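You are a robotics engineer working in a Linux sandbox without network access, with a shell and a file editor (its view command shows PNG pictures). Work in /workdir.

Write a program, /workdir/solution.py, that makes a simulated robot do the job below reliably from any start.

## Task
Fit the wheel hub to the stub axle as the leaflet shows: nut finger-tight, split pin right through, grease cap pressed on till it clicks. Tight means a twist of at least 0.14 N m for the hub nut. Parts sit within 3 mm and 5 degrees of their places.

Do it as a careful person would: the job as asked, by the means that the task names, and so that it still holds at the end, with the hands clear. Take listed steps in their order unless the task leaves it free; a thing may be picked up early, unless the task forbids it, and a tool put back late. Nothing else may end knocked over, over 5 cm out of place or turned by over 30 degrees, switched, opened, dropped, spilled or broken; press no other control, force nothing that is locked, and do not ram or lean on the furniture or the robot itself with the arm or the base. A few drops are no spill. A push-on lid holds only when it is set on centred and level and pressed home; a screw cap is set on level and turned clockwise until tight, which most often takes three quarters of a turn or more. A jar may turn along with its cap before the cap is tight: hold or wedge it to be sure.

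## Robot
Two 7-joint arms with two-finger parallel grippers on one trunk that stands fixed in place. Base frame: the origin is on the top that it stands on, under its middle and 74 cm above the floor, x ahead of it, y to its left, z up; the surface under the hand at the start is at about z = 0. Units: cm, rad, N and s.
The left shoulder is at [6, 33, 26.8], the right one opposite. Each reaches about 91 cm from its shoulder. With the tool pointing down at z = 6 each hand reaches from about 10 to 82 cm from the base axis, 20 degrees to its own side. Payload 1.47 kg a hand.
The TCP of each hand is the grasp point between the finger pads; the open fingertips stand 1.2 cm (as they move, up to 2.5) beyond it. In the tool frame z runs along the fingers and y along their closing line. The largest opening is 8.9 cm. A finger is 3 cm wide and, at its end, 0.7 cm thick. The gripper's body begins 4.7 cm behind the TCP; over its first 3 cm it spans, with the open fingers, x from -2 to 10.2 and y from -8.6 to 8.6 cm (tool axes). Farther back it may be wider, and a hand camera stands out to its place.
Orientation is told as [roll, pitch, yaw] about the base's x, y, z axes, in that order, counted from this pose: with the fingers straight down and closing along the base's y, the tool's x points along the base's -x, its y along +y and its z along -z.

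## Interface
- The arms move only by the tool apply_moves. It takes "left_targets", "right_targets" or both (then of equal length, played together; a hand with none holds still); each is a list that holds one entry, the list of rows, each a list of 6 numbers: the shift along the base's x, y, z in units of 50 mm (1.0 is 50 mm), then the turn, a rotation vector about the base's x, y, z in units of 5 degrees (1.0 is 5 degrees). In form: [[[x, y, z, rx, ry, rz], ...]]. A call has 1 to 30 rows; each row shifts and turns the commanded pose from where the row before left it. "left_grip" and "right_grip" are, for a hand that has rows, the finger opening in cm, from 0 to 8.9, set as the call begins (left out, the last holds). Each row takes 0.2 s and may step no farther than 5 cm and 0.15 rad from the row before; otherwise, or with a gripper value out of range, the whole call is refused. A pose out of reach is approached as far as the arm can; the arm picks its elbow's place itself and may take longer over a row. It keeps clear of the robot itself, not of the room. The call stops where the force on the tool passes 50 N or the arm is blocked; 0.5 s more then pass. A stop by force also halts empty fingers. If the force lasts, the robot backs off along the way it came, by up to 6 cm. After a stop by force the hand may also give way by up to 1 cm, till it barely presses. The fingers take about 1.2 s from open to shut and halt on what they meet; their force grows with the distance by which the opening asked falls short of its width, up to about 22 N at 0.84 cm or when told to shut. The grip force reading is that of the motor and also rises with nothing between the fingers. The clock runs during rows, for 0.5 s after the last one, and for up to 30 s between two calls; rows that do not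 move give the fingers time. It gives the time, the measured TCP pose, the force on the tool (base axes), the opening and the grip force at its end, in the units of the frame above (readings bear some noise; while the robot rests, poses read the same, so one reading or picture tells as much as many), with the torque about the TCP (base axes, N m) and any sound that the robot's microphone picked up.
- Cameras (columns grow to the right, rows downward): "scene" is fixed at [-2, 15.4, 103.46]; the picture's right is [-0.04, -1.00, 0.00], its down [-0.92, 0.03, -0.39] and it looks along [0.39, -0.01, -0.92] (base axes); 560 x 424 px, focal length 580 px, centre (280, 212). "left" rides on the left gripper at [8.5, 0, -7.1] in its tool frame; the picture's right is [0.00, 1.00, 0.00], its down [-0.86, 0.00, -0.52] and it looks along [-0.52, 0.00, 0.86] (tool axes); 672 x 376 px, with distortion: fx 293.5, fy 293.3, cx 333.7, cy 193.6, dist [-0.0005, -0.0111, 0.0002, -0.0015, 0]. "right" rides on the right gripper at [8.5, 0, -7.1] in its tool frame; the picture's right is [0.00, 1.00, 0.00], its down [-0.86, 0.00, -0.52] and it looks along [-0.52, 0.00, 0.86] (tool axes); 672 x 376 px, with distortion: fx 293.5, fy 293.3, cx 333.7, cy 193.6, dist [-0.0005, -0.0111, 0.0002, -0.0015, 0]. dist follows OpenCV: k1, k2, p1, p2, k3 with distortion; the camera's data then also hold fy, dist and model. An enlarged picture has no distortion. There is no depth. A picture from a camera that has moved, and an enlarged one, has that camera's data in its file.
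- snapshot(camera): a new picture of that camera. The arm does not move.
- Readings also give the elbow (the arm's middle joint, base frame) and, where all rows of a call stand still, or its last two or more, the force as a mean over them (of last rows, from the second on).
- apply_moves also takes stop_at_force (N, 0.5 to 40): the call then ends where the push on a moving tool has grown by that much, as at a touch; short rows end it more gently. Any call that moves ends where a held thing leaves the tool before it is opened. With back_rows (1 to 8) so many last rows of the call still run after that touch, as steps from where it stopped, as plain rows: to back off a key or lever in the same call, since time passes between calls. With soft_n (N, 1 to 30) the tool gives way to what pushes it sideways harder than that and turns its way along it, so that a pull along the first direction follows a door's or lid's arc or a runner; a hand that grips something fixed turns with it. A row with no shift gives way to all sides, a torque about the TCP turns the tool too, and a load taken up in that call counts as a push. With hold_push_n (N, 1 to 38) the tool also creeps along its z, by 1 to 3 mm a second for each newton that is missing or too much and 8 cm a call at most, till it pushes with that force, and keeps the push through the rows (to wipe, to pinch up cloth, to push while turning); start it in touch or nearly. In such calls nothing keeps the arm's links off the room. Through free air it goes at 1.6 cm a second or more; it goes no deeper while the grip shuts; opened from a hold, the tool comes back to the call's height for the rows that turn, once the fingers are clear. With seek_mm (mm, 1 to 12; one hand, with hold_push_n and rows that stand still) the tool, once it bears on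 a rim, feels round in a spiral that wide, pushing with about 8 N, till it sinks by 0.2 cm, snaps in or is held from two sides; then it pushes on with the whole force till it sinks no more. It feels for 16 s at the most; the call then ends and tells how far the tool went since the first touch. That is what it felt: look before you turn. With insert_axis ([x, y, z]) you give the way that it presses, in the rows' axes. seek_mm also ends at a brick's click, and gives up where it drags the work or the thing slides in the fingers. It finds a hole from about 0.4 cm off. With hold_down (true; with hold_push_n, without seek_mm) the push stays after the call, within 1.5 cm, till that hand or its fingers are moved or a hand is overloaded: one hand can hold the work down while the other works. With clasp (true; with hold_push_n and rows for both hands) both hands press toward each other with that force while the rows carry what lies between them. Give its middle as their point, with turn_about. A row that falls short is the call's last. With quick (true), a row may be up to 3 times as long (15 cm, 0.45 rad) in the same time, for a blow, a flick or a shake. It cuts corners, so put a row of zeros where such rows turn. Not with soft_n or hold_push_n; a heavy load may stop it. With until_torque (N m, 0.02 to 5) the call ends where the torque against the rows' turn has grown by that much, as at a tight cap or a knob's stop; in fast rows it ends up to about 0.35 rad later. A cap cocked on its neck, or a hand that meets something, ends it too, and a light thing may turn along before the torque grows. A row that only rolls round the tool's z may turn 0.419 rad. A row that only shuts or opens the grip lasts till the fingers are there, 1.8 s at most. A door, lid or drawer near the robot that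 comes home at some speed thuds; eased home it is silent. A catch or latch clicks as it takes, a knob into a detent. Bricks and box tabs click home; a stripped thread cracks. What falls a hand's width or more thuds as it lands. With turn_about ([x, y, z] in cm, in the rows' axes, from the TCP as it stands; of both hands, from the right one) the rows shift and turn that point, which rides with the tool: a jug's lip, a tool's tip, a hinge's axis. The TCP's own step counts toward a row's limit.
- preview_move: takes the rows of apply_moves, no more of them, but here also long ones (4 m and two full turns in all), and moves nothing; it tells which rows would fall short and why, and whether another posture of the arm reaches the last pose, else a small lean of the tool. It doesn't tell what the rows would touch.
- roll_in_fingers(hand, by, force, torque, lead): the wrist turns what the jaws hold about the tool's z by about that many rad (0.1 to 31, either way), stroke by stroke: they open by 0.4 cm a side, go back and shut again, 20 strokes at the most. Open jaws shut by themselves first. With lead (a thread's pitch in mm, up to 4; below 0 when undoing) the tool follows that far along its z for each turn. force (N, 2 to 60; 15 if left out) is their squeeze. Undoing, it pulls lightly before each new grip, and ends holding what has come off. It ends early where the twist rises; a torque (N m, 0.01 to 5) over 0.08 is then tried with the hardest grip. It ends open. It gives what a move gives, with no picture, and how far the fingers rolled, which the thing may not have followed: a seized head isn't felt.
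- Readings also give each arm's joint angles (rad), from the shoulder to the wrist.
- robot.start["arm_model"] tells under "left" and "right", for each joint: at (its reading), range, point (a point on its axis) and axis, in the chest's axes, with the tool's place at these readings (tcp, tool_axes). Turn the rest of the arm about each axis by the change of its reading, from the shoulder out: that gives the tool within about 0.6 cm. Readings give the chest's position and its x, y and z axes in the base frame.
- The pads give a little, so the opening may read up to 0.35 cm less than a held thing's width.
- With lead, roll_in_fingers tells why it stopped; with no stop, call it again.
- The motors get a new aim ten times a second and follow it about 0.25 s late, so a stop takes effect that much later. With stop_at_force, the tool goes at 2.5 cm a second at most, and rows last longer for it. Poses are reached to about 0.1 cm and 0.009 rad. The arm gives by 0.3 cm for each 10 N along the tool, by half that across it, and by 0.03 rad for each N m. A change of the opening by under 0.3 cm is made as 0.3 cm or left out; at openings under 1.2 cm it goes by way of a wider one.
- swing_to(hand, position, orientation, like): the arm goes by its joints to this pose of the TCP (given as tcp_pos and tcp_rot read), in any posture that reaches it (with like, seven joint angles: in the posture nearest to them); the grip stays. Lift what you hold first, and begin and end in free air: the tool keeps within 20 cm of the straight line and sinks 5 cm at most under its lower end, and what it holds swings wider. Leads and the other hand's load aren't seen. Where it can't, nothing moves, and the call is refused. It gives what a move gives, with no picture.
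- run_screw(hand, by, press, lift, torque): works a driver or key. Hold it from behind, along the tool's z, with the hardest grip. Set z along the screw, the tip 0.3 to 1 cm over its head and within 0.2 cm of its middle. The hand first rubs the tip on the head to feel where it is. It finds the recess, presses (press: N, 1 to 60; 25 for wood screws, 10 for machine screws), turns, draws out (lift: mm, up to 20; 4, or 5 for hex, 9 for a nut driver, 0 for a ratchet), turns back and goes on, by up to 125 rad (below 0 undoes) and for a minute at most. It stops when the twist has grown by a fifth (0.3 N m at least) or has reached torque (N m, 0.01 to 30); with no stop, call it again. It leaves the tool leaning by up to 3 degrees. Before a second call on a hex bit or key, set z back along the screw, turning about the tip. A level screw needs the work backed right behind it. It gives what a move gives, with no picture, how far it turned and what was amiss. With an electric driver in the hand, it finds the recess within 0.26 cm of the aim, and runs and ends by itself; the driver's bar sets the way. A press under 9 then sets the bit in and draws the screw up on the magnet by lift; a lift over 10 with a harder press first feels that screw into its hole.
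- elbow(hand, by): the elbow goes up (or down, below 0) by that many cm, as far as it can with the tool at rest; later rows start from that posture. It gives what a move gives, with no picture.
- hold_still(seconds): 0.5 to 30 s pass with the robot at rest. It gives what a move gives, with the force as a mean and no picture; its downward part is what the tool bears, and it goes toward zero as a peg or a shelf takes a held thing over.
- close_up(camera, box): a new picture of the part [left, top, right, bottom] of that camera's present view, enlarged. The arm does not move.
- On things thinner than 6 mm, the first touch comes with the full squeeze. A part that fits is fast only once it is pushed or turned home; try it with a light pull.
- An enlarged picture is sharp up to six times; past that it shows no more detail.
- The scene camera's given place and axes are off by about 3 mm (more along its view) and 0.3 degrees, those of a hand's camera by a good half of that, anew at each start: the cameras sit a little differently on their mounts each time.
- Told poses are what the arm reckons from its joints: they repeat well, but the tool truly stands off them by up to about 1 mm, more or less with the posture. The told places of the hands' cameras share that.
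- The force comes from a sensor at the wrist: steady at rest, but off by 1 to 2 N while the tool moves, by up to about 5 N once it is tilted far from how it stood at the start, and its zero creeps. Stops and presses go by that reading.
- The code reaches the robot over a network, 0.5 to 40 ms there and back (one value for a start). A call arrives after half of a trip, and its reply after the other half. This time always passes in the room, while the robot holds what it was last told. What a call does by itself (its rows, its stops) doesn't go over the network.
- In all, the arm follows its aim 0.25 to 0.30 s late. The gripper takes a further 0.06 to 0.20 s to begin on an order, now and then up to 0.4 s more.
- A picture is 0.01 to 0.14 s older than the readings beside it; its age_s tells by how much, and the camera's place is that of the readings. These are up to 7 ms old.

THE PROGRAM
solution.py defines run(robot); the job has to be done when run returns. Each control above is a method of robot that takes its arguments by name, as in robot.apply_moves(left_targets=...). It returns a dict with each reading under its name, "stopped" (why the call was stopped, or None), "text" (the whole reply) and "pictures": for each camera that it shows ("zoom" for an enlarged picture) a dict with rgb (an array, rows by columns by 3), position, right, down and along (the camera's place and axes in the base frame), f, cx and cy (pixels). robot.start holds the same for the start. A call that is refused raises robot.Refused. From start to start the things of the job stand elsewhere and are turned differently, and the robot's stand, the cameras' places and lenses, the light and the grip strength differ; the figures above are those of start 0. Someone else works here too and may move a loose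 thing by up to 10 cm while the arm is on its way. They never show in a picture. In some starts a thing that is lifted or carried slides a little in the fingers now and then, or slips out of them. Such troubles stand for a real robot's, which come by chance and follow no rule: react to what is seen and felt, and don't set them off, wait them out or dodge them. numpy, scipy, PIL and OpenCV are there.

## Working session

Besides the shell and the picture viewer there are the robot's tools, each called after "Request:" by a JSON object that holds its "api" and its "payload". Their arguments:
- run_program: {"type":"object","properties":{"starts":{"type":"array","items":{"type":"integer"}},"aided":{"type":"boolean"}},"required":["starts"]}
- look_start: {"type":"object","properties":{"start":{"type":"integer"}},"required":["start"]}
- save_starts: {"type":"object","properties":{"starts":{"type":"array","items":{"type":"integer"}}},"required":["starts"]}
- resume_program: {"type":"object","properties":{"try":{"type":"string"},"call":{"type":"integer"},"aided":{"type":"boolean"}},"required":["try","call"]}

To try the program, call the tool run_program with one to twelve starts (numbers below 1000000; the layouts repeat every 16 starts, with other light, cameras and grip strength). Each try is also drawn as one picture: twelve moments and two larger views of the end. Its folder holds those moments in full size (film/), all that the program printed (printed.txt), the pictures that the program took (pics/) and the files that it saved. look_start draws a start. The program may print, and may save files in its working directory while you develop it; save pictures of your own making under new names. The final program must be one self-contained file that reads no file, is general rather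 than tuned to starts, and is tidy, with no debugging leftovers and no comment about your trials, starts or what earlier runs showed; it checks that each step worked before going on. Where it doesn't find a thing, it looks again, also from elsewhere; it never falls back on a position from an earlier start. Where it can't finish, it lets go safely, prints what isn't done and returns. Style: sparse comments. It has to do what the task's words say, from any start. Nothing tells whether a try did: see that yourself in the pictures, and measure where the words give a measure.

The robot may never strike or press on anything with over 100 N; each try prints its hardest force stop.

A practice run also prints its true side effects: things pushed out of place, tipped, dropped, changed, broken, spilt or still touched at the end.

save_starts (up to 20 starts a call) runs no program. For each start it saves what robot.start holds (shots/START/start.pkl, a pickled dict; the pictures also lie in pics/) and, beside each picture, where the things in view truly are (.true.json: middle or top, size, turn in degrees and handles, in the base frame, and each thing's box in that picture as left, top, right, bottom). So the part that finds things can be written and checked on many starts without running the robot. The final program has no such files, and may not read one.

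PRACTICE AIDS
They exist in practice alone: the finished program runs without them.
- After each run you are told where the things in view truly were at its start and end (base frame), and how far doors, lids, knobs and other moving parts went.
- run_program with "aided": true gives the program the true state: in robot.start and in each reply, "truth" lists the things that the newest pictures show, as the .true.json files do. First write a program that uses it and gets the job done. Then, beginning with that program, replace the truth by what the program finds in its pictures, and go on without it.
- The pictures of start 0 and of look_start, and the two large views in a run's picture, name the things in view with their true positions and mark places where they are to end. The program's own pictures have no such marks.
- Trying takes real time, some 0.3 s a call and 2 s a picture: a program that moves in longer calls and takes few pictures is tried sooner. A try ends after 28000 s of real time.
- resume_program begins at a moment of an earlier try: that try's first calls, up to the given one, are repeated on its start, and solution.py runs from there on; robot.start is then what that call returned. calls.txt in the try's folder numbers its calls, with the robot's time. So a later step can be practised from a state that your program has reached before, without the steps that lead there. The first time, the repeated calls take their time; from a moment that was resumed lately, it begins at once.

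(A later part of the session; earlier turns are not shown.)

```bash
cd /workdir && cat tmp/slips.py tmp/sh.py tmp/st.py; cat src/b_view.py; grep -n "PIN" src/c_parts.py src/d_find.py
```

```text
import glob,re,collections
tot=0
for f in sorted(glob.glob('/workdir/runs/0[45]*/log.txt')):
    r=f.split('/')[-2]; L=open(f).read()
    if 'HACK' in L or 'state grease seal' not in L or int(r[:3])<42: continue
    tot+=1; kind=None; out=[]; t0=0; tr=[]
    for l in L.split('\n'):
        m=re.match(r'\s*([\d.]+) state (.*) #',l)
        if m: kind=m.group(2); t0=float(m.group(1)); tr=[]
        m=re.match(r'\s*([\d.]+) TROUBLE in (\w+) : (.*?) p\[(.*?)\]',l)
        if m: tr.append(m.group(2)+':'+m.group(3).split()[-1]+'@z'+m.group(4).split()[-1])
        m=re.match(r'\s*([\d.]+) fit .*========',l)
        if m and tr: out.append(f'{kind.split()[-1] if "bearing" not in kind else kind[:5]} {float(m.group(1))-t0:.0f}s {tr[:2]}{"+%d"%(len(tr)-2) if len(tr)>2 else ""}'); tr=[]
    if tr: out.append(f'UNFINISHED {kind} {tr[:3]}')
    if out: print(r,' | '.join(out))
print(tot)
# sh.py run n1 n2 ... : zoom pictures at or just before those calls
exec(open('/workdir/tmp/base.py').read())
ims=[]
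for a in sys.argv[1:]:
    run,ns=a.split(':'); V=run_views(run)
    for n in ns.split(','):
        m=max(k for k in V if k<=int(n)); im=np.array(Image.open(V[m][0]).convert('RGB'))[:,110:560].copy()
        cv2.putText(im,f'{run[-2:]}:{m}',(5,22),0,0.8,(255,255,0),2); ims.append(im)
save('m',ims,4,0.75)
exec(open('/workdir/tmp/sim.py').read())
_src=open('/workdir/dev/log.py').read()
exec(_src[_src.index('def dec('):_src.index('def dump(')])
def state_of(run,name):
    f=glob.glob(f'/workdir/runs/{run}*/state_*{name}*.txt')[0]
    d=dec(eval(open(f).read())); job=Job.__new__(Job); d.pop('n'); job.arms=[]
    for e in d.pop('A'):
        a=Arm.__new__(Arm); a.__dict__.update(e); a.lens['rgb']=np.zeros((376,672,3),np.uint8); job.arms.append(a)
    job.arm=job.arms[d.pop('i')]; job.__dict__.update(d); return job
# ---------------------------------------------------------------- pictures

BENCH_TINT = np.array([0.30, 0.22])


def camera_pose(picture):
    axes = np.array([picture["right"], picture["down"], picture["along"]], float).T
    return np.array(picture["position"], float), Rotation.from_matrix(axes).as_matrix()


def tints(rgb):
    """Green over red and green over blue, as logarithms: these hardly change with the light."""
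    logs = np.log(cv2.GaussianBlur(rgb.astype(np.float32), (0, 0), 1.0) + 4)
    return logs[..., 1:2] - logs[..., ::2]


def bench_tint(rgb):
    """The tint of the bench's green top as this camera shows it."""
    seen, tint = tints(rgb).reshape(-1, 2), BENCH_TINT
    for within in (0.18, 0.12, 0.08):
        near = seen[np.linalg.norm(seen - tint, axis=1) < within]
        if len(near) > 2000:
            tint = np.median(near, 0)
    return tint


class View:
    """A picture with its camera; offset is the known error of the camera's mount."""

    def __init__(self, picture, pose=None, offset=np.zeros(6), bench=BENCH_TINT):
        self.rgb = np.ascontiguousarray(picture["rgb"])
        self.sort_colours(bench)
        self.told_place, self.told_axes = pose or camera_pose(picture)
        self.focal = np.array([picture["f"], picture.get("fy", picture["f"])], float)
        self.middle = np.array([picture["cx"], picture["cy"]], float) - 0.5
        self.dist = picture.get("dist", np.zeros(5))
        self.size = np.array(self.rgb.shape[1::-1])
        self.smoothed = {}
        self.correct(offset)

    def sort_colours(self, bench):
        """Marks the bare bench and the blue parts rest."""
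        self.tint = tints(self.rgb) - bench + BENCH_TINT
        green = np.linalg.norm(self.tint - BENCH_TINT, axis=-1) < 0.13
        self.light = self.rgb[..., 1] / (np.median(self.rgb[green, 1]) if green.sum() > 100 else 140)
        self.bare = green & (self.light > 0.45)
        self.blue = (self.tint[..., 0] > 0.25) & (self.tint[..., 1] < -0.22)

    def correct(self, offset):
        self.place = self.told_place + self.told_axes @ offset[:3]
        self.axes = self.told_axes @ turned(offset[3:])

    def project(self, points):
        local = (np.asarray(points, float) - self.place) @ self.axes
        depth = np.maximum(local[..., 2], 1e-3)
        x, y = local[..., 0] / depth, local[..., 1] / depth
        if np.any(self.dist):
            k1, k2, p1, p2 = self.dist[:4]
            r2 = np.minimum(x * x + y * y, 3.0)
            gain = 1 + k1 * r2 + k2 * r2 * r2
            x, y = (x * gain + 2 * p1 * x * y + p2 * (r2 + 2 * x * x),
                    y * gain + 2 * p2 * x * y + p1 * (r2 + 2 * y * y))
        return np.stack([x, y], -1) * self.focal + self.middle

    def rays(self, pixels):
        xy = (np.asarray(pixels, float) - self.middle) / self.focal
        return np.concatenate([xy, np.ones_like(xy[..., :1])], -1) @ self.axes.T

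    def onto(self, pixels, z):
        rays = self.rays(pixels)
        return self.place + rays * (z - self.place[2]) / rays[..., 2:]

    def holds(self, pixels, margin=1):
        return ((pixels >= margin) & (pixels <= self.size - 1 - margin)).all(-1)

    def scale(self, point):
        """Pixels to a cm at that point."""
        return self.focal[0] / ((np.asarray(point) - self.place) @ self.axes[:, 2])

    def prospect(self, point):
        """How well the point shows: large near the camera, 0 at the picture's border."""
        pixel = self.project(point)
        return self.scale(point) * np.clip(min(pixel.min(), (self.size - pixel).min()) / 40, 0, 1)

    def sample(self, pixels, blur=0.8):
        """Colours at the pixels, on a scale that weighs dark and bright edges alike."""
        blur = round(blur, 1)
        if blur not in self.smoothed:
            self.smoothed[blur] = cv2.GaussianBlur(np.sqrt(self.rgb.astype(np.float32) + 8), (0, 0), blur)
        return read_off(self.smoothed[blur], pixels)

    def lookup(self, image, points):
        """The image's values where the points show; 0 outside the picture."""
        pixels = self.project(points)
        return read_off(image.astype(np.float32), pixels) * self.holds(pixels)


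def read_off(image, pixels):
    grid = np.clip(pixels, -1e4, 1e4).reshape(-1, pixels.shape[-2], 2).astype(np.float32)
    values = [cv2.remap(image, grid[first:first + 30000], None, cv2.INTER_LINEAR, borderMode=cv2.BORDER_REPLICATE)
              for first in range(0, len(grid), 30000)]
    return np.concatenate(values).reshape(pixels.shape[:-1] + image.shape[2:])


@dataclass
class Outline:
    """Points on a thing's edges in its own frame, each with the edge's direction."""
    points: np.ndarray
    tangents: np.ndarray

    def placed(self, view, origin, axes=np.eye(3)):
        """Where the points show in the picture, and the edges' normals there."""
        points = origin + self.points @ axes.T
        pixels = view.project(points)
        along = view.project(points + 0.01 * self.tangents @ axes.T) - pixels
        along /= np.linalg.norm(along, axis=-1, keepdims=True) + 1e-9
        return pixels, along[..., ::-1] * [1, -1]

    def pick(self, keep):
        return Outline(self.points[keep], self.tangents[keep])

    def __add__(self, other):
        return Outline(np.vstack([self.points, other.points]), np.vstack([self.tangents, other.tangents]))


def circles(rims, facing=0.0, count=None):
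    """rims: (radius, height, side); side 1 or -1 keeps the arc towards or away from the facing."""
    points, tangents = [], []
    for radius, z, side in rims:
        angles = np.linspace(0, 2 * PI, count or int(np.clip(45 * radius, 16, 72)), endpoint=False)
        angles = angles[side * np.cos(angles) >= 0.25 * abs(side)] + facing
        points.append(np.c_[radius * np.cos(angles), radius * np.sin(angles), np.full(len(angles), z)])
        tangents.append(np.c_[-np.sin(angles), np.cos(angles), np.zeros(len(angles))])
    return Outline(np.vstack(points), np.vstack(tangents))


def segments(ends, step=0.1):
    points, tangents = [], []
    for a, b in np.asarray(ends, float):
        length = np.linalg.norm(b - a)
        share = np.linspace(0, 1, max(2, int(length / step) + 1))[:, None]
        points.append(a + share * (b - a))
        tangents.append(np.tile((b - a) / length, (len(share), 1)))
    return Outline(np.vstack(points), np.vstack(tangents))


def contrast(view, pixels, normals, width):
    """How much like an edge each point looks, from 0 to 1; width is in pixels."""
    step = view.sample(pixels + normals * width, width * 0.6) - view.sample(pixels - normals * width, width * 0.6)
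    strength = np.linalg.norm(step, axis=-1) * view.holds(pixels)
    return strength / (strength + 1.2)


def search(view, outline, origins, width, axes=np.eye(3)):
    """The mean contrast along the outline for each of the origins."""
    origins = np.asarray(origins, float)
    normals = outline.placed(view, origins.mean(0), axes)[1]
    pixels = view.project(origins[:, None] + outline.points @ axes.T)
    return contrast(view, pixels, normals, max(0.8, width * view.scale(origins.mean(0)))).mean(1)


def best_pose(views, outline, origins, yaws, width):
    """The score, origin and yaw at which the outline lies best on edges."""
    scores = np.array([sum(search(view, outline, origins, width, turned(UP * yaw)) for view in views) for yaw in yaws])
    row, column = np.unravel_index(scores.argmax(), scores.shape)
    return scores.max() / len(views), origins[column], yaws[row]


def lattice(centre, span, step, first=(1, 0, 0), second=(0, 1, 0)):
    a, b = np.meshgrid(*(np.arange(-s, s + step / 2, step) for s in np.broadcast_to(span, 2)))
    return centre + np.outer(a, first) + np.outer(b, second)


def edges_near(view, pixels, normals, reach):
    """For each point the edge nearest to it along its normal, and that edge's weight."""
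    offsets = np.arange(-np.ceil(2 * reach) - 1.5, np.ceil(2 * reach) + 1.75, 0.5)
    line = pixels[:, None] + normals[:, None] * offsets[:, None]
    beside = normals[:, None, ::-1] * [1.5, -1.5]
    colours = (view.sample(line - beside) + view.sample(line) + view.sample(line + beside)) / 3
    slope = np.linalg.norm(colours[:, 2:] - colours[:, :-2], axis=-1)
    left, middle, right = slope[:, :-2], slope[:, 1:-1], slope[:, 2:]
    offsets = offsets[2:-2]
    worth = ((middle >= left) & (middle > right)) * middle / (middle + 0.5) * np.exp(-0.5 * (offsets / reach) ** 2)
    best = worth.argmax(1)
    left, middle, right = (v[np.arange(len(best)), best] for v in (left, middle, right))
    shift = offsets[best] + 0.25 * (left - right) / np.minimum(left - 2 * middle + right, -1e-6)
    weight = np.clip((middle - 0.07) / 0.3, 0, 1) * (worth.max(1) > 0) * view.holds(pixels, 3)
    return pixels + normals * np.where(weight > 0, shift, 0)[:, None], weight


def fit(sights, pose, spread, reaches=(0.08, 0.05, 0.03, 0.02)):
    """Fits pose(values) -> (origin, axes) to the edges in the sights, each a view with the outline to look for.

    spread is how far each value may stray from 0."""
    values = np.zeros(len(spread))
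    for reach in reaches:
        matches, weights = [], []
        for view, outline in sights:
            within = max(reach * view.scale(pose(values)[0]), 1.0)
            pixels, normals = outline.placed(view, *pose(values))
            found, weight = edges_near(view, pixels, normals, within)
            matches.append((view, outline.points, found, normals / (0.5 * within)))
            weights.append(weight)
        weight = np.concatenate(weights)

        def misses(v):
            origin, axes = pose(v)
            return np.concatenate([((view.project(origin + points @ axes.T) - found) * normals).sum(1)
                                   for view, points, found, normals in matches])

        for _ in range(4):
            miss = misses(values)
            slopes = np.array([(misses(values + d) - miss) / 1e-4 for d in np.eye(len(values)) * 1e-4]).T
            trust = 0.15 * weight / (1 + miss ** 2)
            normal = slopes.T @ (slopes * trust[:, None]) + np.diag(1 / np.square(spread))
            values = values - np.linalg.solve(normal, slopes.T @ (trust * miss) + values / np.square(spread))
    return values


def sharpness(view, outline, origin, axes):
    """The share of the outline that lies on edges which run along it."""
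    pixels, normals = outline.placed(view, origin, axes)
    close = max(0.04 * view.scale(origin + axes @ outline.points.mean(0)), 1.2)
    found, weight = edges_near(view, pixels, normals, close)
    across = contrast(view, found, normals, 1.2)
    along = contrast(view, found, normals[:, ::-1] * [1, -1], 1.2)
    return float(np.mean(weight * (np.linalg.norm(found - pixels, axis=1) < close) * (across > 2 * along)))
src/c_parts.py:35:        return np.array([EYE_TO_MIDDLE * (self is PIN), 0, self.height / 2])
src/c_parts.py:40:        return np.vstack([points, LEGS.points[::6]]) if self is PIN else points
src/c_parts.py:98:PIN = Kind("split pin", [(0.52, 0), (0.52, 0.3)], [(0.5, 0.15, 0), (0.25, 0.15, 0)],
src/c_parts.py:106:ORDER = [SEAL, LARGE, SPACER, HUB, SMALL, WASHER, NUT, LOCK, PIN, RING, CAP]
src/c_parts.py:142:        return self.foot + EYE_TO_MIDDLE * heading(self.yaw) * (self.kind is PIN)
src/c_parts.py:146:        return self.kind.radius + EYE_TO_MIDDLE * (self.kind is PIN)
src/c_parts.py:191:    for _ in range(6 if kind is PIN else 2):
```

```bash
cd /workdir && cat src/c_parts.py | sed -n 1,175p; for f in runs/*/log.txt; do grep -H "measure_hold" $f | grep " o0\.9" | sed -e 's/  */ /g; s/runs\///; s/\/log.txt//; s/measure_hold -> //' | cut -c1-215; done | awk '{print}' > tmp/pinholds.txt; wc -l tmp/pinholds.txt; grep -v "tilt [01]$\|tilt 180$\|tilt 179$" tmp/pinholds.txt | tail -70
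```

```text
# ---------------------------------------------------------------- the parts

@dataclass(eq=False)
class Kind:
    """A part. Radii and heights are taken from the middle of its foot."""
    name: str
    profile: list                   # outer corners (radius, height)
    rims: list                      # round edges, as circles() takes them
    face: list                      # circles (radius, height) on its upper side
    colour: tuple                   # bounds of that side's two tints and of its brightness
    width: float                    # where the fingers take it
    tips: tuple                     # between which heights the fingertips may lie
    seat: float                     # height of its foot on the axle
    astride: float = 2.3            # opening at which the fingertips pass the axle and land on its top
    marks: Outline = None           # edges that show how it is turned
    period: float = 0.0             # turn after which it looks the same
    squeeze: float = 0.0            # opening that is asked for to hold it
    flanks: Outline = None          # straight edges that show from their own side only
    waist: float = 0.0              # height at which it is taken when it lies askew
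    on_side: float = PI / 2         # its tilt when it lies on its side
    underside: list = None          # circles (radius, height) on its lower side, where that differs from the upper

    @property
    def radius(self):
        return max(radius for radius, _ in self.profile)

    @property
    def height(self):
        return max(z for _, z in self.profile)

    @property
    def centre(self):
        return np.array([EYE_TO_MIDDLE * (self is PIN), 0, self.height / 2])

    @property
    def hull(self):
        points = circles([(radius, z, 0) for radius, z in self.profile], count=16).points
        return np.vstack([points, LEGS.points[::6]]) if self is PIN else points

    def outline(self, view, foot, axes=np.eye(3)):
        facing = bearing((view.place - foot) @ axes)
        outline = circles(self.rims, facing)
        if self.flanks:
            outline += self.flanks.pick(np.cross(UP, self.flanks.tangents) @ heading(facing) > 0.3)
        return outline + self.marks if self.marks else outline


def bevelled(inner, outer, z):
    """The edges of a flat ring-shaped face with bevels on both sides."""
    return [(inner, z, 0), (outer, z, 0), (inner - 0.05, z - 0.05, -1), (outer + 0.045, z - 0.045, 1)]


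def polygon(corners):
    return list(zip(corners, np.roll(corners, 1, 0)))


def repeated(outline, count):
    turns = [turned(UP * 2 * PI * k / count) for k in range(count)]
    return Outline(np.vstack([outline.points @ t.T for t in turns]), np.vstack([outline.tangents @ t.T for t in turns]))


STUD_CIRCLE, STUD_TOP = 4.85, 5.3
STUD = circles([(0.5, STUD_TOP, 0)], count=16)
STUDS = repeated(Outline(STUD.points + STUD_CIRCLE * heading(PI / 4), STUD.tangents), 4)
FLATS = repeated(segments([[(-0.58, 1.13, 1.0), (0.58, 1.13, 1.0)]]), 6)
FLANKS = repeated(segments([[(-0.62, 1.2, z), (0.62, 1.2, z)] for z in (0.93, 0.07)]), 6)
POSTS = repeated(segments(polygon([(x, y, 1.7) for x, y in ((-0.19, 0.9), (0.19, 0.9), (0.19, 1.09), (-0.19, 1.09))])), 6)
LEGS = segments([[(0.55, side, 0.15), (3.45, side, 0.15)] for side in (-0.15, 0.15)], 0.08)
STEEL, BLACK = ((-0.15, -0.15, 0.5), (0.12, 0.4, 9)), ((-0.15, -0.2, 0), (0.18, 0.25, 0.85))
BRASS, BROWN = ((-0.3, -0.1, 0.5), (0.1, 1.3, 9)), ((-0.6, 0, 0.2), (-0.15, 0.4, 1.0))
ORANGE = (-1, 0.4, 0.4), (-0.2, 1.5, 9)

SEAL = Kind("grease seal", [(2.8, 0), (2.8, 0.7)], bevelled(2.2, 2.75, 0.7) + [(2.8, 0.03, 1), (2.14, 0.03, -1)],
            [(2.47, 0.7)], BROWN, width=5.6, tips=(0, 0.3), seat=4.2, astride=4.5, squeeze=4.0, waist=0.35)
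LARGE = Kind("large bearing", [(2.45, 0), (2.06, 1.5)], bevelled(1.42, 2.02, 1.5) + [(1.67, 1.5, 0)],
             [(1.85, 1.5)], BRASS, width=4.8, tips=(0, 0.3), seat=5.0,
             waist=0.1, on_side=1.82, underside=[(1.38, 0), (1.96, 0)])
SPACER = Kind("bearing spacer", [(1.71, 0), (1.71, 2.3)], bevelled(1.43, 1.67, 2.3) + [(1.71, 0.03, 1)],
              [(1.55, 2.3)], BLACK, width=3.4, tips=(0.5, 1.5), seat=6.5, waist=1.15)
HUB = Kind("wheel hub", [(2.9, 0), (2.9, 2.55), (5.7, 2.55), (5.7, 3.15), (2.58, 3.15), (2.58, 5.4)],
           [(2.06, 5.4, 0), (2.49, 5.4, 0), (2.58, 5.3, 1), (5.68, 3.15, 0)],
           [(2.28, 5.4), (5.4, 3.15)], STEEL, width=5.16, tips=(3.35, 4.0), seat=5.05, astride=4.1,
           marks=STUDS, period=PI / 2, waist=4.4, underside=[(2.5, 0)])
SMALL = Kind("small bearing", [(1.6, 0), (2.0, 1.4)], bevelled(1.02, 1.94, 1.4) + [(1.56, 1.4, 0)],
             [(1.75, 1.4)], BRASS, width=4.0, tips=(0.45, 1.0), seat=8.8,
             waist=1.3, on_side=1.3, underside=[(1.0, 0), (1.3, 0)])
WASHER = Kind("thrust washer", [(1.8, 0), (1.8, 0.5)], bevelled(0.9, 1.75, 0.5),
              [(1.1, 0.5), (1.55, 0.5)], STEEL, width=3.6, tips=(0.07, 0.27), seat=10.2, waist=0.25)
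NUT = Kind("hub nut", [(1.39, 0), (1.39, 1.0)], [(0.825, 1.0, 0)],
           [(0.98, 1.0)], STEEL, width=2.4, tips=(0.1, 0.65), seat=11.6, astride=1.9,
           marks=FLATS, period=PI / 3, flanks=FLANKS, waist=0.5)
LOCK = Kind("nut lock", [(1.66, 0), (1.66, 0.87), (1.1, 0.87), (1.1, 1.7)],
            [(0.88, 0.87, 0), (1.59, 0.87, 0), (1.65, 0.03, 1)],
            [(1.38, 0.87)], BRASS, width=3.3, tips=(0.1, 0.55), seat=11.0, marks=POSTS, period=PI / 3,
            waist=0.45, underside=[(1.48, 0), (0.88, 0.72)])
PIN = Kind("split pin", [(0.52, 0), (0.52, 0.3)], [(0.5, 0.15, 0), (0.25, 0.15, 0)],
           [(0.38, 0.2)], STEEL, width=1.0, tips=(0, 0.06), seat=12.05, marks=LEGS, period=2 * PI, waist=0.15)
RING = Kind("centring ring", [(2.95, 0), (2.95, 1.0)], bevelled(2.68, 2.9, 1.0) + [(2.95, 0.03, 1)],
            [(2.79, 1.0)], ORANGE, width=5.9, tips=(0.1, 0.55), seat=8.15, astride=5.45, waist=0.5)
CAP = Kind("grease cap", [(2.8, 0), (2.8, 0.85), (2.42, 0.85), (2.42, 3.56), (2.08, 3.9)],
           [(2.08, 3.9, 0), (2.4, 3.56, 1), (2.78, 0.85, 1)],
           [(0.7, 3.9), (1.7, 3.9)], STEEL, width=4.85, tips=(1.5, 2.5), seat=9.8, astride=2.6,
           waist=0.45, on_side=1.71, underside=[(2.67, 0)])
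ORDER = [SEAL, LARGE, SPACER, HUB, SMALL, WASHER, NUT, LOCK, PIN, RING, CAP]
RIB_TOP, EYE_TO_MIDDLE = 1.3, 1.55


@dataclass
class Thing:
    kind: Kind
    foot: np.ndarray
    yaw: float = 0.0
    quality: float = 0.0
    tilt: tuple = (0.0, 0.0, 0.0)   # as a rotation vector

    @classmethod
    def posed(cls, kind, foot, axes, quality):
        level = np.cross(UP, axes[:, 2])
        tilt = np.arctan2(flat(level), axes[2, 2]) * heading(bearing(level))
        return cls(kind, foot, bearing(turned(-tilt) @ axes[:, 0]), quality, tilt)

    @property
    def axes(self):
        return turned(self.tilt) @ turned(UP * self.yaw)

    @property
    def up(self):
        return self.axes[:, 2]

    @property
    def centre(self):
        return self.foot + self.axes @ self.kind.centre

    @property
    def hull(self):
        return self.foot + self.kind.hull @ self.axes.T

    @property
    def middle(self):
        return self.foot + EYE_TO_MIDDLE * heading(self.yaw) * (self.kind is PIN)

    @property
    def radius(self):
        return self.kind.radius + EYE_TO_MIDDLE * (self.kind is PIN)


def stands_out(view, kind, feet):
    """For each of the feet, how well the part would cover what is not ground and leave the ground round it."""
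    ground = view.bare | view.blue
    profile, sides = np.array(kind.profile), circles([(1, 0, 0)], count=16).points
    away = feet.mean(0) - view.place
    outermost = (profile[:, :1] - profile[:, 1:] * (sides @ away) / away[2]).argmax(0)
    around = sides * (profile[outermost, :1] + 0.3) + profile[outermost, 1:] * UP
    face = circles([(radius, z, 0) for radius, z in kind.face], count=16).points
    covered = view.lookup(~ground, feet[:, None] + face).mean(1)
    return covered ** 2 * (0.3 + view.lookup(ground, feet[:, None] + around).mean(1))


def place_rims(view, rims, guess, span):
    """The foot of an upright round thing near the guess."""
    facing = bearing(view.place - guess)
    coarse = circles(rims, facing, 36)
    for reach, step in ((span, 0.12), (0.15, 0.04)):
        origins = lattice(guess, reach, step)
        guess = origins[search(view, coarse, origins, step * 0.6).argmax()]
    return guess


def settle(view, kind, guess, rise=0.03):
    """Fits the part to the picture, upright and near the guess; rise is how unsure its height is."""
    foot, yaw = place_rims(view, kind.rims, guess, 0.24), 0.0
    if kind.marks:
        yaws = np.arange(0, kind.period, 0.08 / np.linalg.norm(kind.marks.points[:, :2], axis=1).max())
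104 tmp/pinholds.txt
029_start33: 468.4 <hold [-2.86 -0.06 4.17] pitch 8.5 yaw -0.2> #308 A0.63[ 37.28 -23.05 13.61]t0 B0.71[ 36.81 -22.54 12.82]t8 o0.96 g27.7 was [-2.87 -0.06 4.17] TRUE [37.0, -22.9, 15.3] z[14.8, 15.8] yaw -44.0 tilt
029_start41: 487.5 <hold [-1.25 -0.01 2.42] pitch -0.1 yaw -1.4> #313 A0.69[ 34.94 -32.64 13.33]t0 B0.70[ 34.89 -30.8 11.54]t9 o0.96 g28.0 was [-1.25 0.01 2.43] TRUE [35.0, -30.9, 13.4] z[13.3, 13.6] yaw -90.0 tilt 
029_start43: 483.1 <hold [-1.08 0.02 2.45] pitch -0.1 yaw -1.6> #312 A0.69[ 40.72 -19.55 13.36]t0 B0.69[ 39.36 -18.22 11.49]t8 o0.96 g28.1 was [-1.15 0.01 2.45] TRUE [39.5, -18.3, 13.5] z[13.3, 13.7] yaw -44.0 tilt 
037_start33: 575.4 <hold [-1.13 -0. 2.53] pitch 0.0 yaw 0.5> #421 A0.58[ 37.34 -23.11 13.53]t0 B0.67[ 36.18 -21.89 11.92]t7 o0.96 g28.0 was [-1.31 -0. 2.54] TRUE [36.0, -21.9, 13.6] z[13.4, 13.8] yaw -45.0 tilt 4
037_start40: 447.8 <hold [-1.37 -0.01 2.52] pitch -0.3 yaw 1.8> #290 A0.64[ 40.71 -19.49 13.41]t0 B0.70[ 39.31 -17.99 11.68]t1 o0.95 g27.6 was [-1.38 -0.01 2.52] TRUE [39.6, -18.4, 13.6] z[13.4, 13.7] yaw -45.0 tilt
047_start75:2508.4 <hold [-1.27 -0.01 2.56] pitch 8.8 yaw 1.9> #1283 A0.72[ 40.68 -19.4 13.38]t0 B0.70[ 39.81 -18.54 11.71]t0 o0.97 g25.9 was [-1.25 0. 2.56] TRUE [39.5, -18.4, 13.5] z[13.3, 13.7] yaw -44.0 tilt 178
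049_start85:1756.3 <hold [-1.5 0.04 2.56] pitch 8.6 yaw -1.8> #930 A0.56[30.28 16.05 13.4 ]t0 B0.68[31.42 17.14 11.77]t6 o0.96 g28.0 was [-1.22 -0. 2.56] TRUE [31.2, 16.9, 13.5] z[13.3, 13.7] yaw -135.0 tilt 2
049_start86: 864.2 <hold [ 1.17 -0.01 2.52] pitch 0.1 yaw -178.6> #523 A0.74[ 40.71 -19.55 13.42]t0 B0.75[ 40.68 -19.53 13.36]t13 o0.97 g20.9 was [ 1.27 -0. 2.52] TRUE [39.6, -18.4, 13.6] z[13.4, 13.8] yaw -44.0 til
049_start87:1123.5 <hold [-2.81 -0.05 3.81] pitch -18.4 yaw -1.4> #646 A0.53[ 40.53 -19.43 13.32]t0 B0.68[ 39.51 -18.38 12.03]t19 o0.97 g27.6 was [-1.21 -0. 2.53] TRUE [39.5, -18.3, 13.2] z[12.7, 13.8] yaw -46.0 til
049_start87:1125.4 <hold [-2.75 -0.06 3.81] pitch -18.4 yaw -0.8> #648 A0.61[ 40.67 -19.64 13.33]t0 B0.71[ 40.45 -19.43 13.19]t10 o0.97 g27.8 was [-2.81 -0.05 3.81] TRUE [40.9, -19.8, 14.5] z[14.1, 14.9] yaw -45.0 t
052_start99: 788.7 None #480 A0.07[25.14 18.56 13.95]t0 B0.04[25.11 18.32 15.06]t9 o0.92 g28.1 was [-3.12 0.01 3.81] TRUE [24.6, 16.7, 14.7] z[13.7, 15.6] yaw -79.0 tilt 22
053_start100: 778.4 <hold [ 1.18 -0.03 2.52] pitch 0.0 yaw 178.3> #493 A0.74[ 40.65 -19.59 13.43]t0 B0.75[ 40.73 -19.66 13.29]t5 o0.96 g27.9 was [ 1.24 -0. 2.52] TRUE [39.6, -18.4, 13.6] z[13.4, 13.8] yaw -46.0 tilt
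053_start103: 525.8 <hold [ 1.25 -0. 2.57] pitch -8.6 yaw -178.1> #350 A0.73[ 40.7 -19.53 13.37]t0 B0.73[ 41.41 -20.28 12.35]t15 o0.97 g27.7 was [ 1.28 -0. 2.57] TRUE [39.6, -18.4, 13.6] z[13.4, 13.7] yaw -44.0 tilt
055_start112: 687.5 None #426 A0.12[30.87 9.65 13.33]t0 B0.12[31.13 9.89 14.15]t8 o0.96 g28.1 was [-2.93 -0.03 4.03] TRUE [30.1, 8.8, 15.1] z[14.8, 15.5] yaw -135.0 tilt 6
055_start112: 753.1 <hold [-1.12 0.01 2.55] pitch 8.9 yaw 1.0> #466 A0.64[29.93 8.78 13.46]t0 B0.70[30.82 9.64 11.75]t8 o0.96 g28.5 was [-1.18 0. 2.55] TRUE [31.1, 10.0, 13.5] z[13.3, 13.8] yaw -134.0 tilt 2
055_start116: 535.4 <hold [-1.34 0.02 2.51] pitch 0.1 yaw -1.6> #367 A0.63[ 40.78 -19.45 13.43]t0 B0.65[ 39.98 -18.66 12.34]t0 o0.96 g27.7 was [-1.36 0.03 2.51] TRUE [39.6, -18.4, 13.6] z[13.4, 13.7] yaw -44.0 tilt 
057_start115: 757.5 <hold [-1.32 0.01 2.55] pitch 8.4 yaw 1.0> #460 A0.51[25.01 17.47 13.51]t0 B0.61[25.01 17.11 13.8 ]t4 o0.97 g27.8 was [-1.26 0. 2.55] TRUE [25.0, 19.0, 13.3] z[12.8, 13.8] yaw -89.0 tilt 9
063_start130: 571.2 <hold [-1.34 -0.01 2.52] pitch -0.2 yaw 2.7> #374 A0.68[ 35.01 -32.53 13.38]t0 B0.65[ 35.11 -30.82 11.84]t6 o0.96 g26.8 was [-1.36 -0.01 2.52] TRUE [35.0, -31.0, 13.5] z[13.4, 13.7] yaw -90.0 til
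063_start131: 540.5 <hold [-0.36 0.01 1.78] pitch -3.3 yaw 0.9> #347 A0.62[25.02 17.29 13.32]t0 B0.66[25.02 17.46 13.2 ]t4 o0.96 g26.0 was [-0.45 0. 1.78] TRUE [25.0, 19.8, 12.9] z[12.6, 13.1] yaw -90.0 tilt 3
063_start134: 442.2 <hold [-0.65 0.02 1.89] pitch -11.0 yaw 1.3> #290 A0.50[ 40.52 -19.41 13.34]t0 B0.64[ 41.02 -19.93 14. ]t11 o0.96 g28.0 was [-1.29 -0. 2.55] TRUE [39.5, -18.4, 13.3] z[12.8, 13.8] yaw -44.0 tilt 
063_start134: 443.5 <hold [-2.04 -0.01 3.17] pitch -12.8 yaw 0.5> #292 A0.56[ 40.64 -19.51 13.34]t0 B0.71[ 39.55 -18.32 12.35]t2 o0.96 g27.8 was [-0.65 0.02 1.89] TRUE [39.1, -17.9, 13.1] z[12.8, 13.3] yaw -45.0 til
063_start134: 445.0 <hold [-2.81 -0.07 3.88] pitch -12.9 yaw 1.2> #294 A0.16[ 39.73 -18.69 13.62]t0 B0.68[ 40.02 -18.9 12.81]t0 o0.96 g28.0 was [-2.04 -0.01 3.17] TRUE [40.2, -19.1, 14.1] z[13.8, 14.4] yaw -44.0 til
063_start136: 684.3 <hold [-1.85 0.02 3.18] pitch -20.8 yaw 0.6> #409 A0.36[ 40.73 -19.37 13.41]t0 B0.56[ 40.35 -19.04 12.76]t21 o0.95 g27.2 was [-1.27 0. 2.53] TRUE [39.6, -18.4, 13.1] z[12.4, 13.8] yaw -44.0 tilt 
063_start136: 685.9 <hold [-3.13 0.01 3.18] pitch -20.8 yaw 1.2> #411 A0.45[ 39.91 -18.63 13.94]t0 B0.51[ 41.81 -20.58 14.18]t6 o0.95 g27.1 was [-1.85 0.02 3.18] TRUE [40.2, -18.9, 14.2] z[13.8, 14.5] yaw -44.0 tilt
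063_start136: 687.2 <hold [-4.56 0.01 1.98] pitch -33.2 yaw -10.7> #413 A0.03[ 39.9 -18.64 13.88]t0 B0.96[ 40.08 -18.79 15.07]t12 o0.95 g26.7 was [-3.13 0.01 3.18] TRUE [41.0, -19.8, 13.7] z[13.3, 14.0] yaw -45.0 ti
063_start136: 995.2 <hold [ 1.26 -0.01 2.65] pitch -19.5 yaw -174.6> #531 A0.44[ 40.79 -19.43 13.46]t0 B0.58[ 40.28 -18.92 13.32]t20 o0.95 g26.5 was [0.56 0.04 2.52] TRUE [39.0, -17.8, 13.6] z[13.4, 13.8] yaw -44.0 
063_start136: 996.5 <hold [ 1.25 -0.01 2.65] pitch -19.5 yaw -174.6> #533 A0.60[ 40.71 -19.48 13.48]t0 B0.63[ 40.62 -19.36 13.57]t1 o0.95 g26.5 was [ 1.26 -0.01 2.65] TRUE [39.5, -18.4, 13.2] z[12.3, 14.1] yaw -42.0
```

```bash
cd /workdir && cat tmp/base.py; cat tmp/sim.py | head -30; sed -n 175,217p src/c_parts.py; cat src/a_geom.py | sed -n 1,87p | grep -n "def tip_reach" -A6; grep -n "def tip_reach" -A6 src/*.py
```

```text
import sys,pickle,glob,json,time
for f in ['a_geom','b_view','c_parts','d_find','d_stray']: exec(open('/workdir/src/'+f+'.py').read())
np.set_printoptions(precision=3,suppress=True,linewidth=160)
def pose(r,h='right'): return np.array(r[h+'_tcp_pos']),Rotation.from_euler('xyz',r[h+'_tcp_rot']).as_matrix()@TOOL_DOWN
def load(f,off=np.zeros(6)):
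    pic,r=pickle.load(open(f,'rb')); return View(pic,None,off),r
def view_of(d,bench=None):
    v=View.__new__(View); v.__dict__.update(d); v.smoothed={}
    v.bench=bench_tint(v.rgb) if bench is None else bench
    v.sort_colours(v.bench)
    return v
def views_of(f): return [view_of(d) for d in pickle.load(open(f,'rb'))]
def truth(s):
    T={}
    for f in glob.glob(f'/workdir/shots/{s}/pics/*.true.json'):
        for t in json.load(open(f))['things']: T[t['name']]=t
    return T
def park(s): return views_of(f'/workdir/runs/02{0 if s<12 else 1}_start{s}/park.pkl')
def draw(im,v,o,origin,axes=np.eye(3),col=(255,0,0)):
    for p in v.project(origin+o.points@axes.T):
        if abs(p).max()<2000: cv2.circle(im,(int(round(p[0])),int(round(p[1]))),0,col,-1)
    return im
def save(name,ims,n=2,sc=1):
    ims=[cv2.resize(i if i.ndim==3 else np.dstack([i]*3),None,fx=sc,fy=sc,interpolation=cv2.INTER_AREA if sc<1 else cv2.INTER_CUBIC) for i in ims]
    w=max(i.shape[1] for i in ims); h=max(i.shape[0] for i in ims)
    W=np.zeros((h*((len(ims)+n-1)//n),w*n,3),np.uint8)
    for k,i in enumerate(ims): W[k//n*h:k//n*h+i.shape[0],k%n*w:k%n*w+i.shape[1]]=i
    cv2.imwrite('/workdir/tmp/'+name+'.png',W[...,::-1])
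ALL=pickle.load(open('/workdir/tmp/truth.pkl','rb'))
def surveys():
    for f in sorted(glob.glob('/workdir/runs/02[34]_*/survey.pkl')):
        S=pickle.load(open(f,'rb')); s=int(f.split('start')[1].split('/')[0])
        S['views']=[(n,view_of(d,S['bench'])) for n,d in S['views']]; yield s,S
NAMES={SEAL:'brown grease seal',LARGE:'large taper bearing',SPACER:'black bearing spacer',HUB:'wheel hub',SMALL:'small taper bearing',WASHER:'thrust washer',NUT:'hub nut',LOCK:'slotted nut lock',PIN:'split pin',RING:'orange centring ring',CAP:'grease cap'}
KIND={v:k for k,v in NAMES.items()}; SHORT={k:n for k,n in zip(ORDER,'seal large spacer hub small washer nut lock pin ring cap'.split())}

from PIL import Image
for f in ['e_room']: exec(open('/workdir/src/'+f+'.py').read())
def run_views(run):
    """views of a logged run: list of (call no, view, tcp, axes, opening)"""
    d=glob.glob(f'/workdir/runs/{run}*')[0]
    V=pickle.load(open(d+'/views.pkl','rb')); fs=sorted(glob.glob(d+'/pics/*_zoom.png'),key=lambda f:int(f.split('/')[-1].split('_')[0]))
    out={}
    for (n,bench,p,ax,o,dd),f in zip(V,fs):
        out[n]=(f,bench,p,ax,o,dd)
    return out
def get(V,n):
    f,bench,p,ax,o,dd=V[n]; dd=dict(dd); dd['rgb']=np.array(Image.open(f).convert('RGB')); return view_of(dd,bench)
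exec(open('/workdir/tmp/base.py').read())
for f in ['f_arm','g_bench','h_job','h_stray','i_job']: exec(open('/workdir/src/'+f+'.py').read())
class FakeArm:
    def __init__(s,V,n,axle=None):
        s.v=get(V,n); _,_,s.position,s.axes,s.opening,_=V[n]; s.axle=axle
    def close_up(s,*a): return s.v
Q=[]
_r=refine
def refine(*a,**k):
    r=_r(*a,**k); Q.append((round(r[0],2),np.round(r[1],2).tolist(),round(float(np.degrees(np.arccos(min(1,r[2][2,2])))),1))); return r
def hold_of(kind,off,yaw=0): return Hold(Grasp(kind,None,0),np.array(off,float),TOOL_DOWN.T@turned(UP*np.radians(yaw)))
        yaws = np.arange(0, kind.period, 0.08 / np.linalg.norm(kind.marks.points[:, :2], axis=1).max())
        yaw = best_pose([view], kind.marks, foot[None], yaws, 0.06)[2]
    outline = kind.outline(view, foot, turned(UP * yaw))
    values = fit([(view, outline)], lambda v: (foot + v[:3], turned(UP * (yaw + v[3]))),
                 [1, 1, rise, 0.2 if kind.marks else 1e-4])
    foot, yaw = foot + values[:3], yaw + values[3]
    return Thing(kind, foot, yaw, sharpness(view, outline, foot, turned(UP * yaw)))


def locate(view, kind, feet, rise=0.03):
    """The part where it fits best, with its foot at one of these places."""
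    cover = stands_out(view, kind, feet)
    likely = np.argsort(-cover)[:400]
    feet, cover = feet[likely], cover[likely]
    scores = cover * search(view, circles(kind.rims, bearing(view.place - feet[0]), 36), feet, 0.1)
    things = []
    for _ in range(6 if kind is PIN else 2):
        things.append(settle(view, kind, feet[scores.argmax()], rise))
        scores[np.linalg.norm(feet - feet[scores.argmax()], axis=1) < 0.4] = 0
    for thing in things:
        thing.quality *= min(1.0, stands_out(view, kind, thing.foot[None])[0]) * (1.0 if coloured(view, thing) else 0.5)
    return max(things, key=lambda thing: thing.quality)


def coloured(view, thing):
    face = thing.foot + circles([(radius, z, 0) for radius, z in thing.kind.face], count=16).points
    colour = [np.median(view.lookup(image, face)) for image in (view.tint[..., 0], view.tint[..., 1], view.light)]
    return np.all(np.clip(colour, *thing.kind.colour) == colour)


def on_rest(view, thing):
    return view.lookup(view.blue, thing.middle + circles([(thing.radius + 0.2, 0, 0)], count=24).points).mean() > 0.25


def recognise(view, kind, place, span, rise=0.03):
    """The part as it lies on the bench or on the parts rest, within span of the place."""
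    thing = locate(view, kind, lattice(at_height(place, 0), span, 0.2), rise)
    if view.blue.mean() > 0.005:
        thing.quality *= not on_rest(view, thing)
        raised = locate(view, kind, lattice(at_height(place, RIB_TOP), span, 0.2), rise)
        if raised.quality > thing.quality and on_rest(view, raised):
            return raised
    return thing
83:def tip_reach(opening):
84-    """How far the fingertips stand beyond the TCP."""
85-    return np.sqrt(5.5 ** 2 - (opening / 2 - 0.9) ** 2) - 2.98
86-
87-
src/a_geom.py:83:def tip_reach(opening):
src/a_geom.py-84-    """How far the fingertips stand beyond the TCP."""
src/a_geom.py-85-    return np.sqrt(5.5 ** 2 - (opening / 2 - 0.9) ** 2) - 2.98
src/a_geom.py-86-
src/a_geom.py-87-
```

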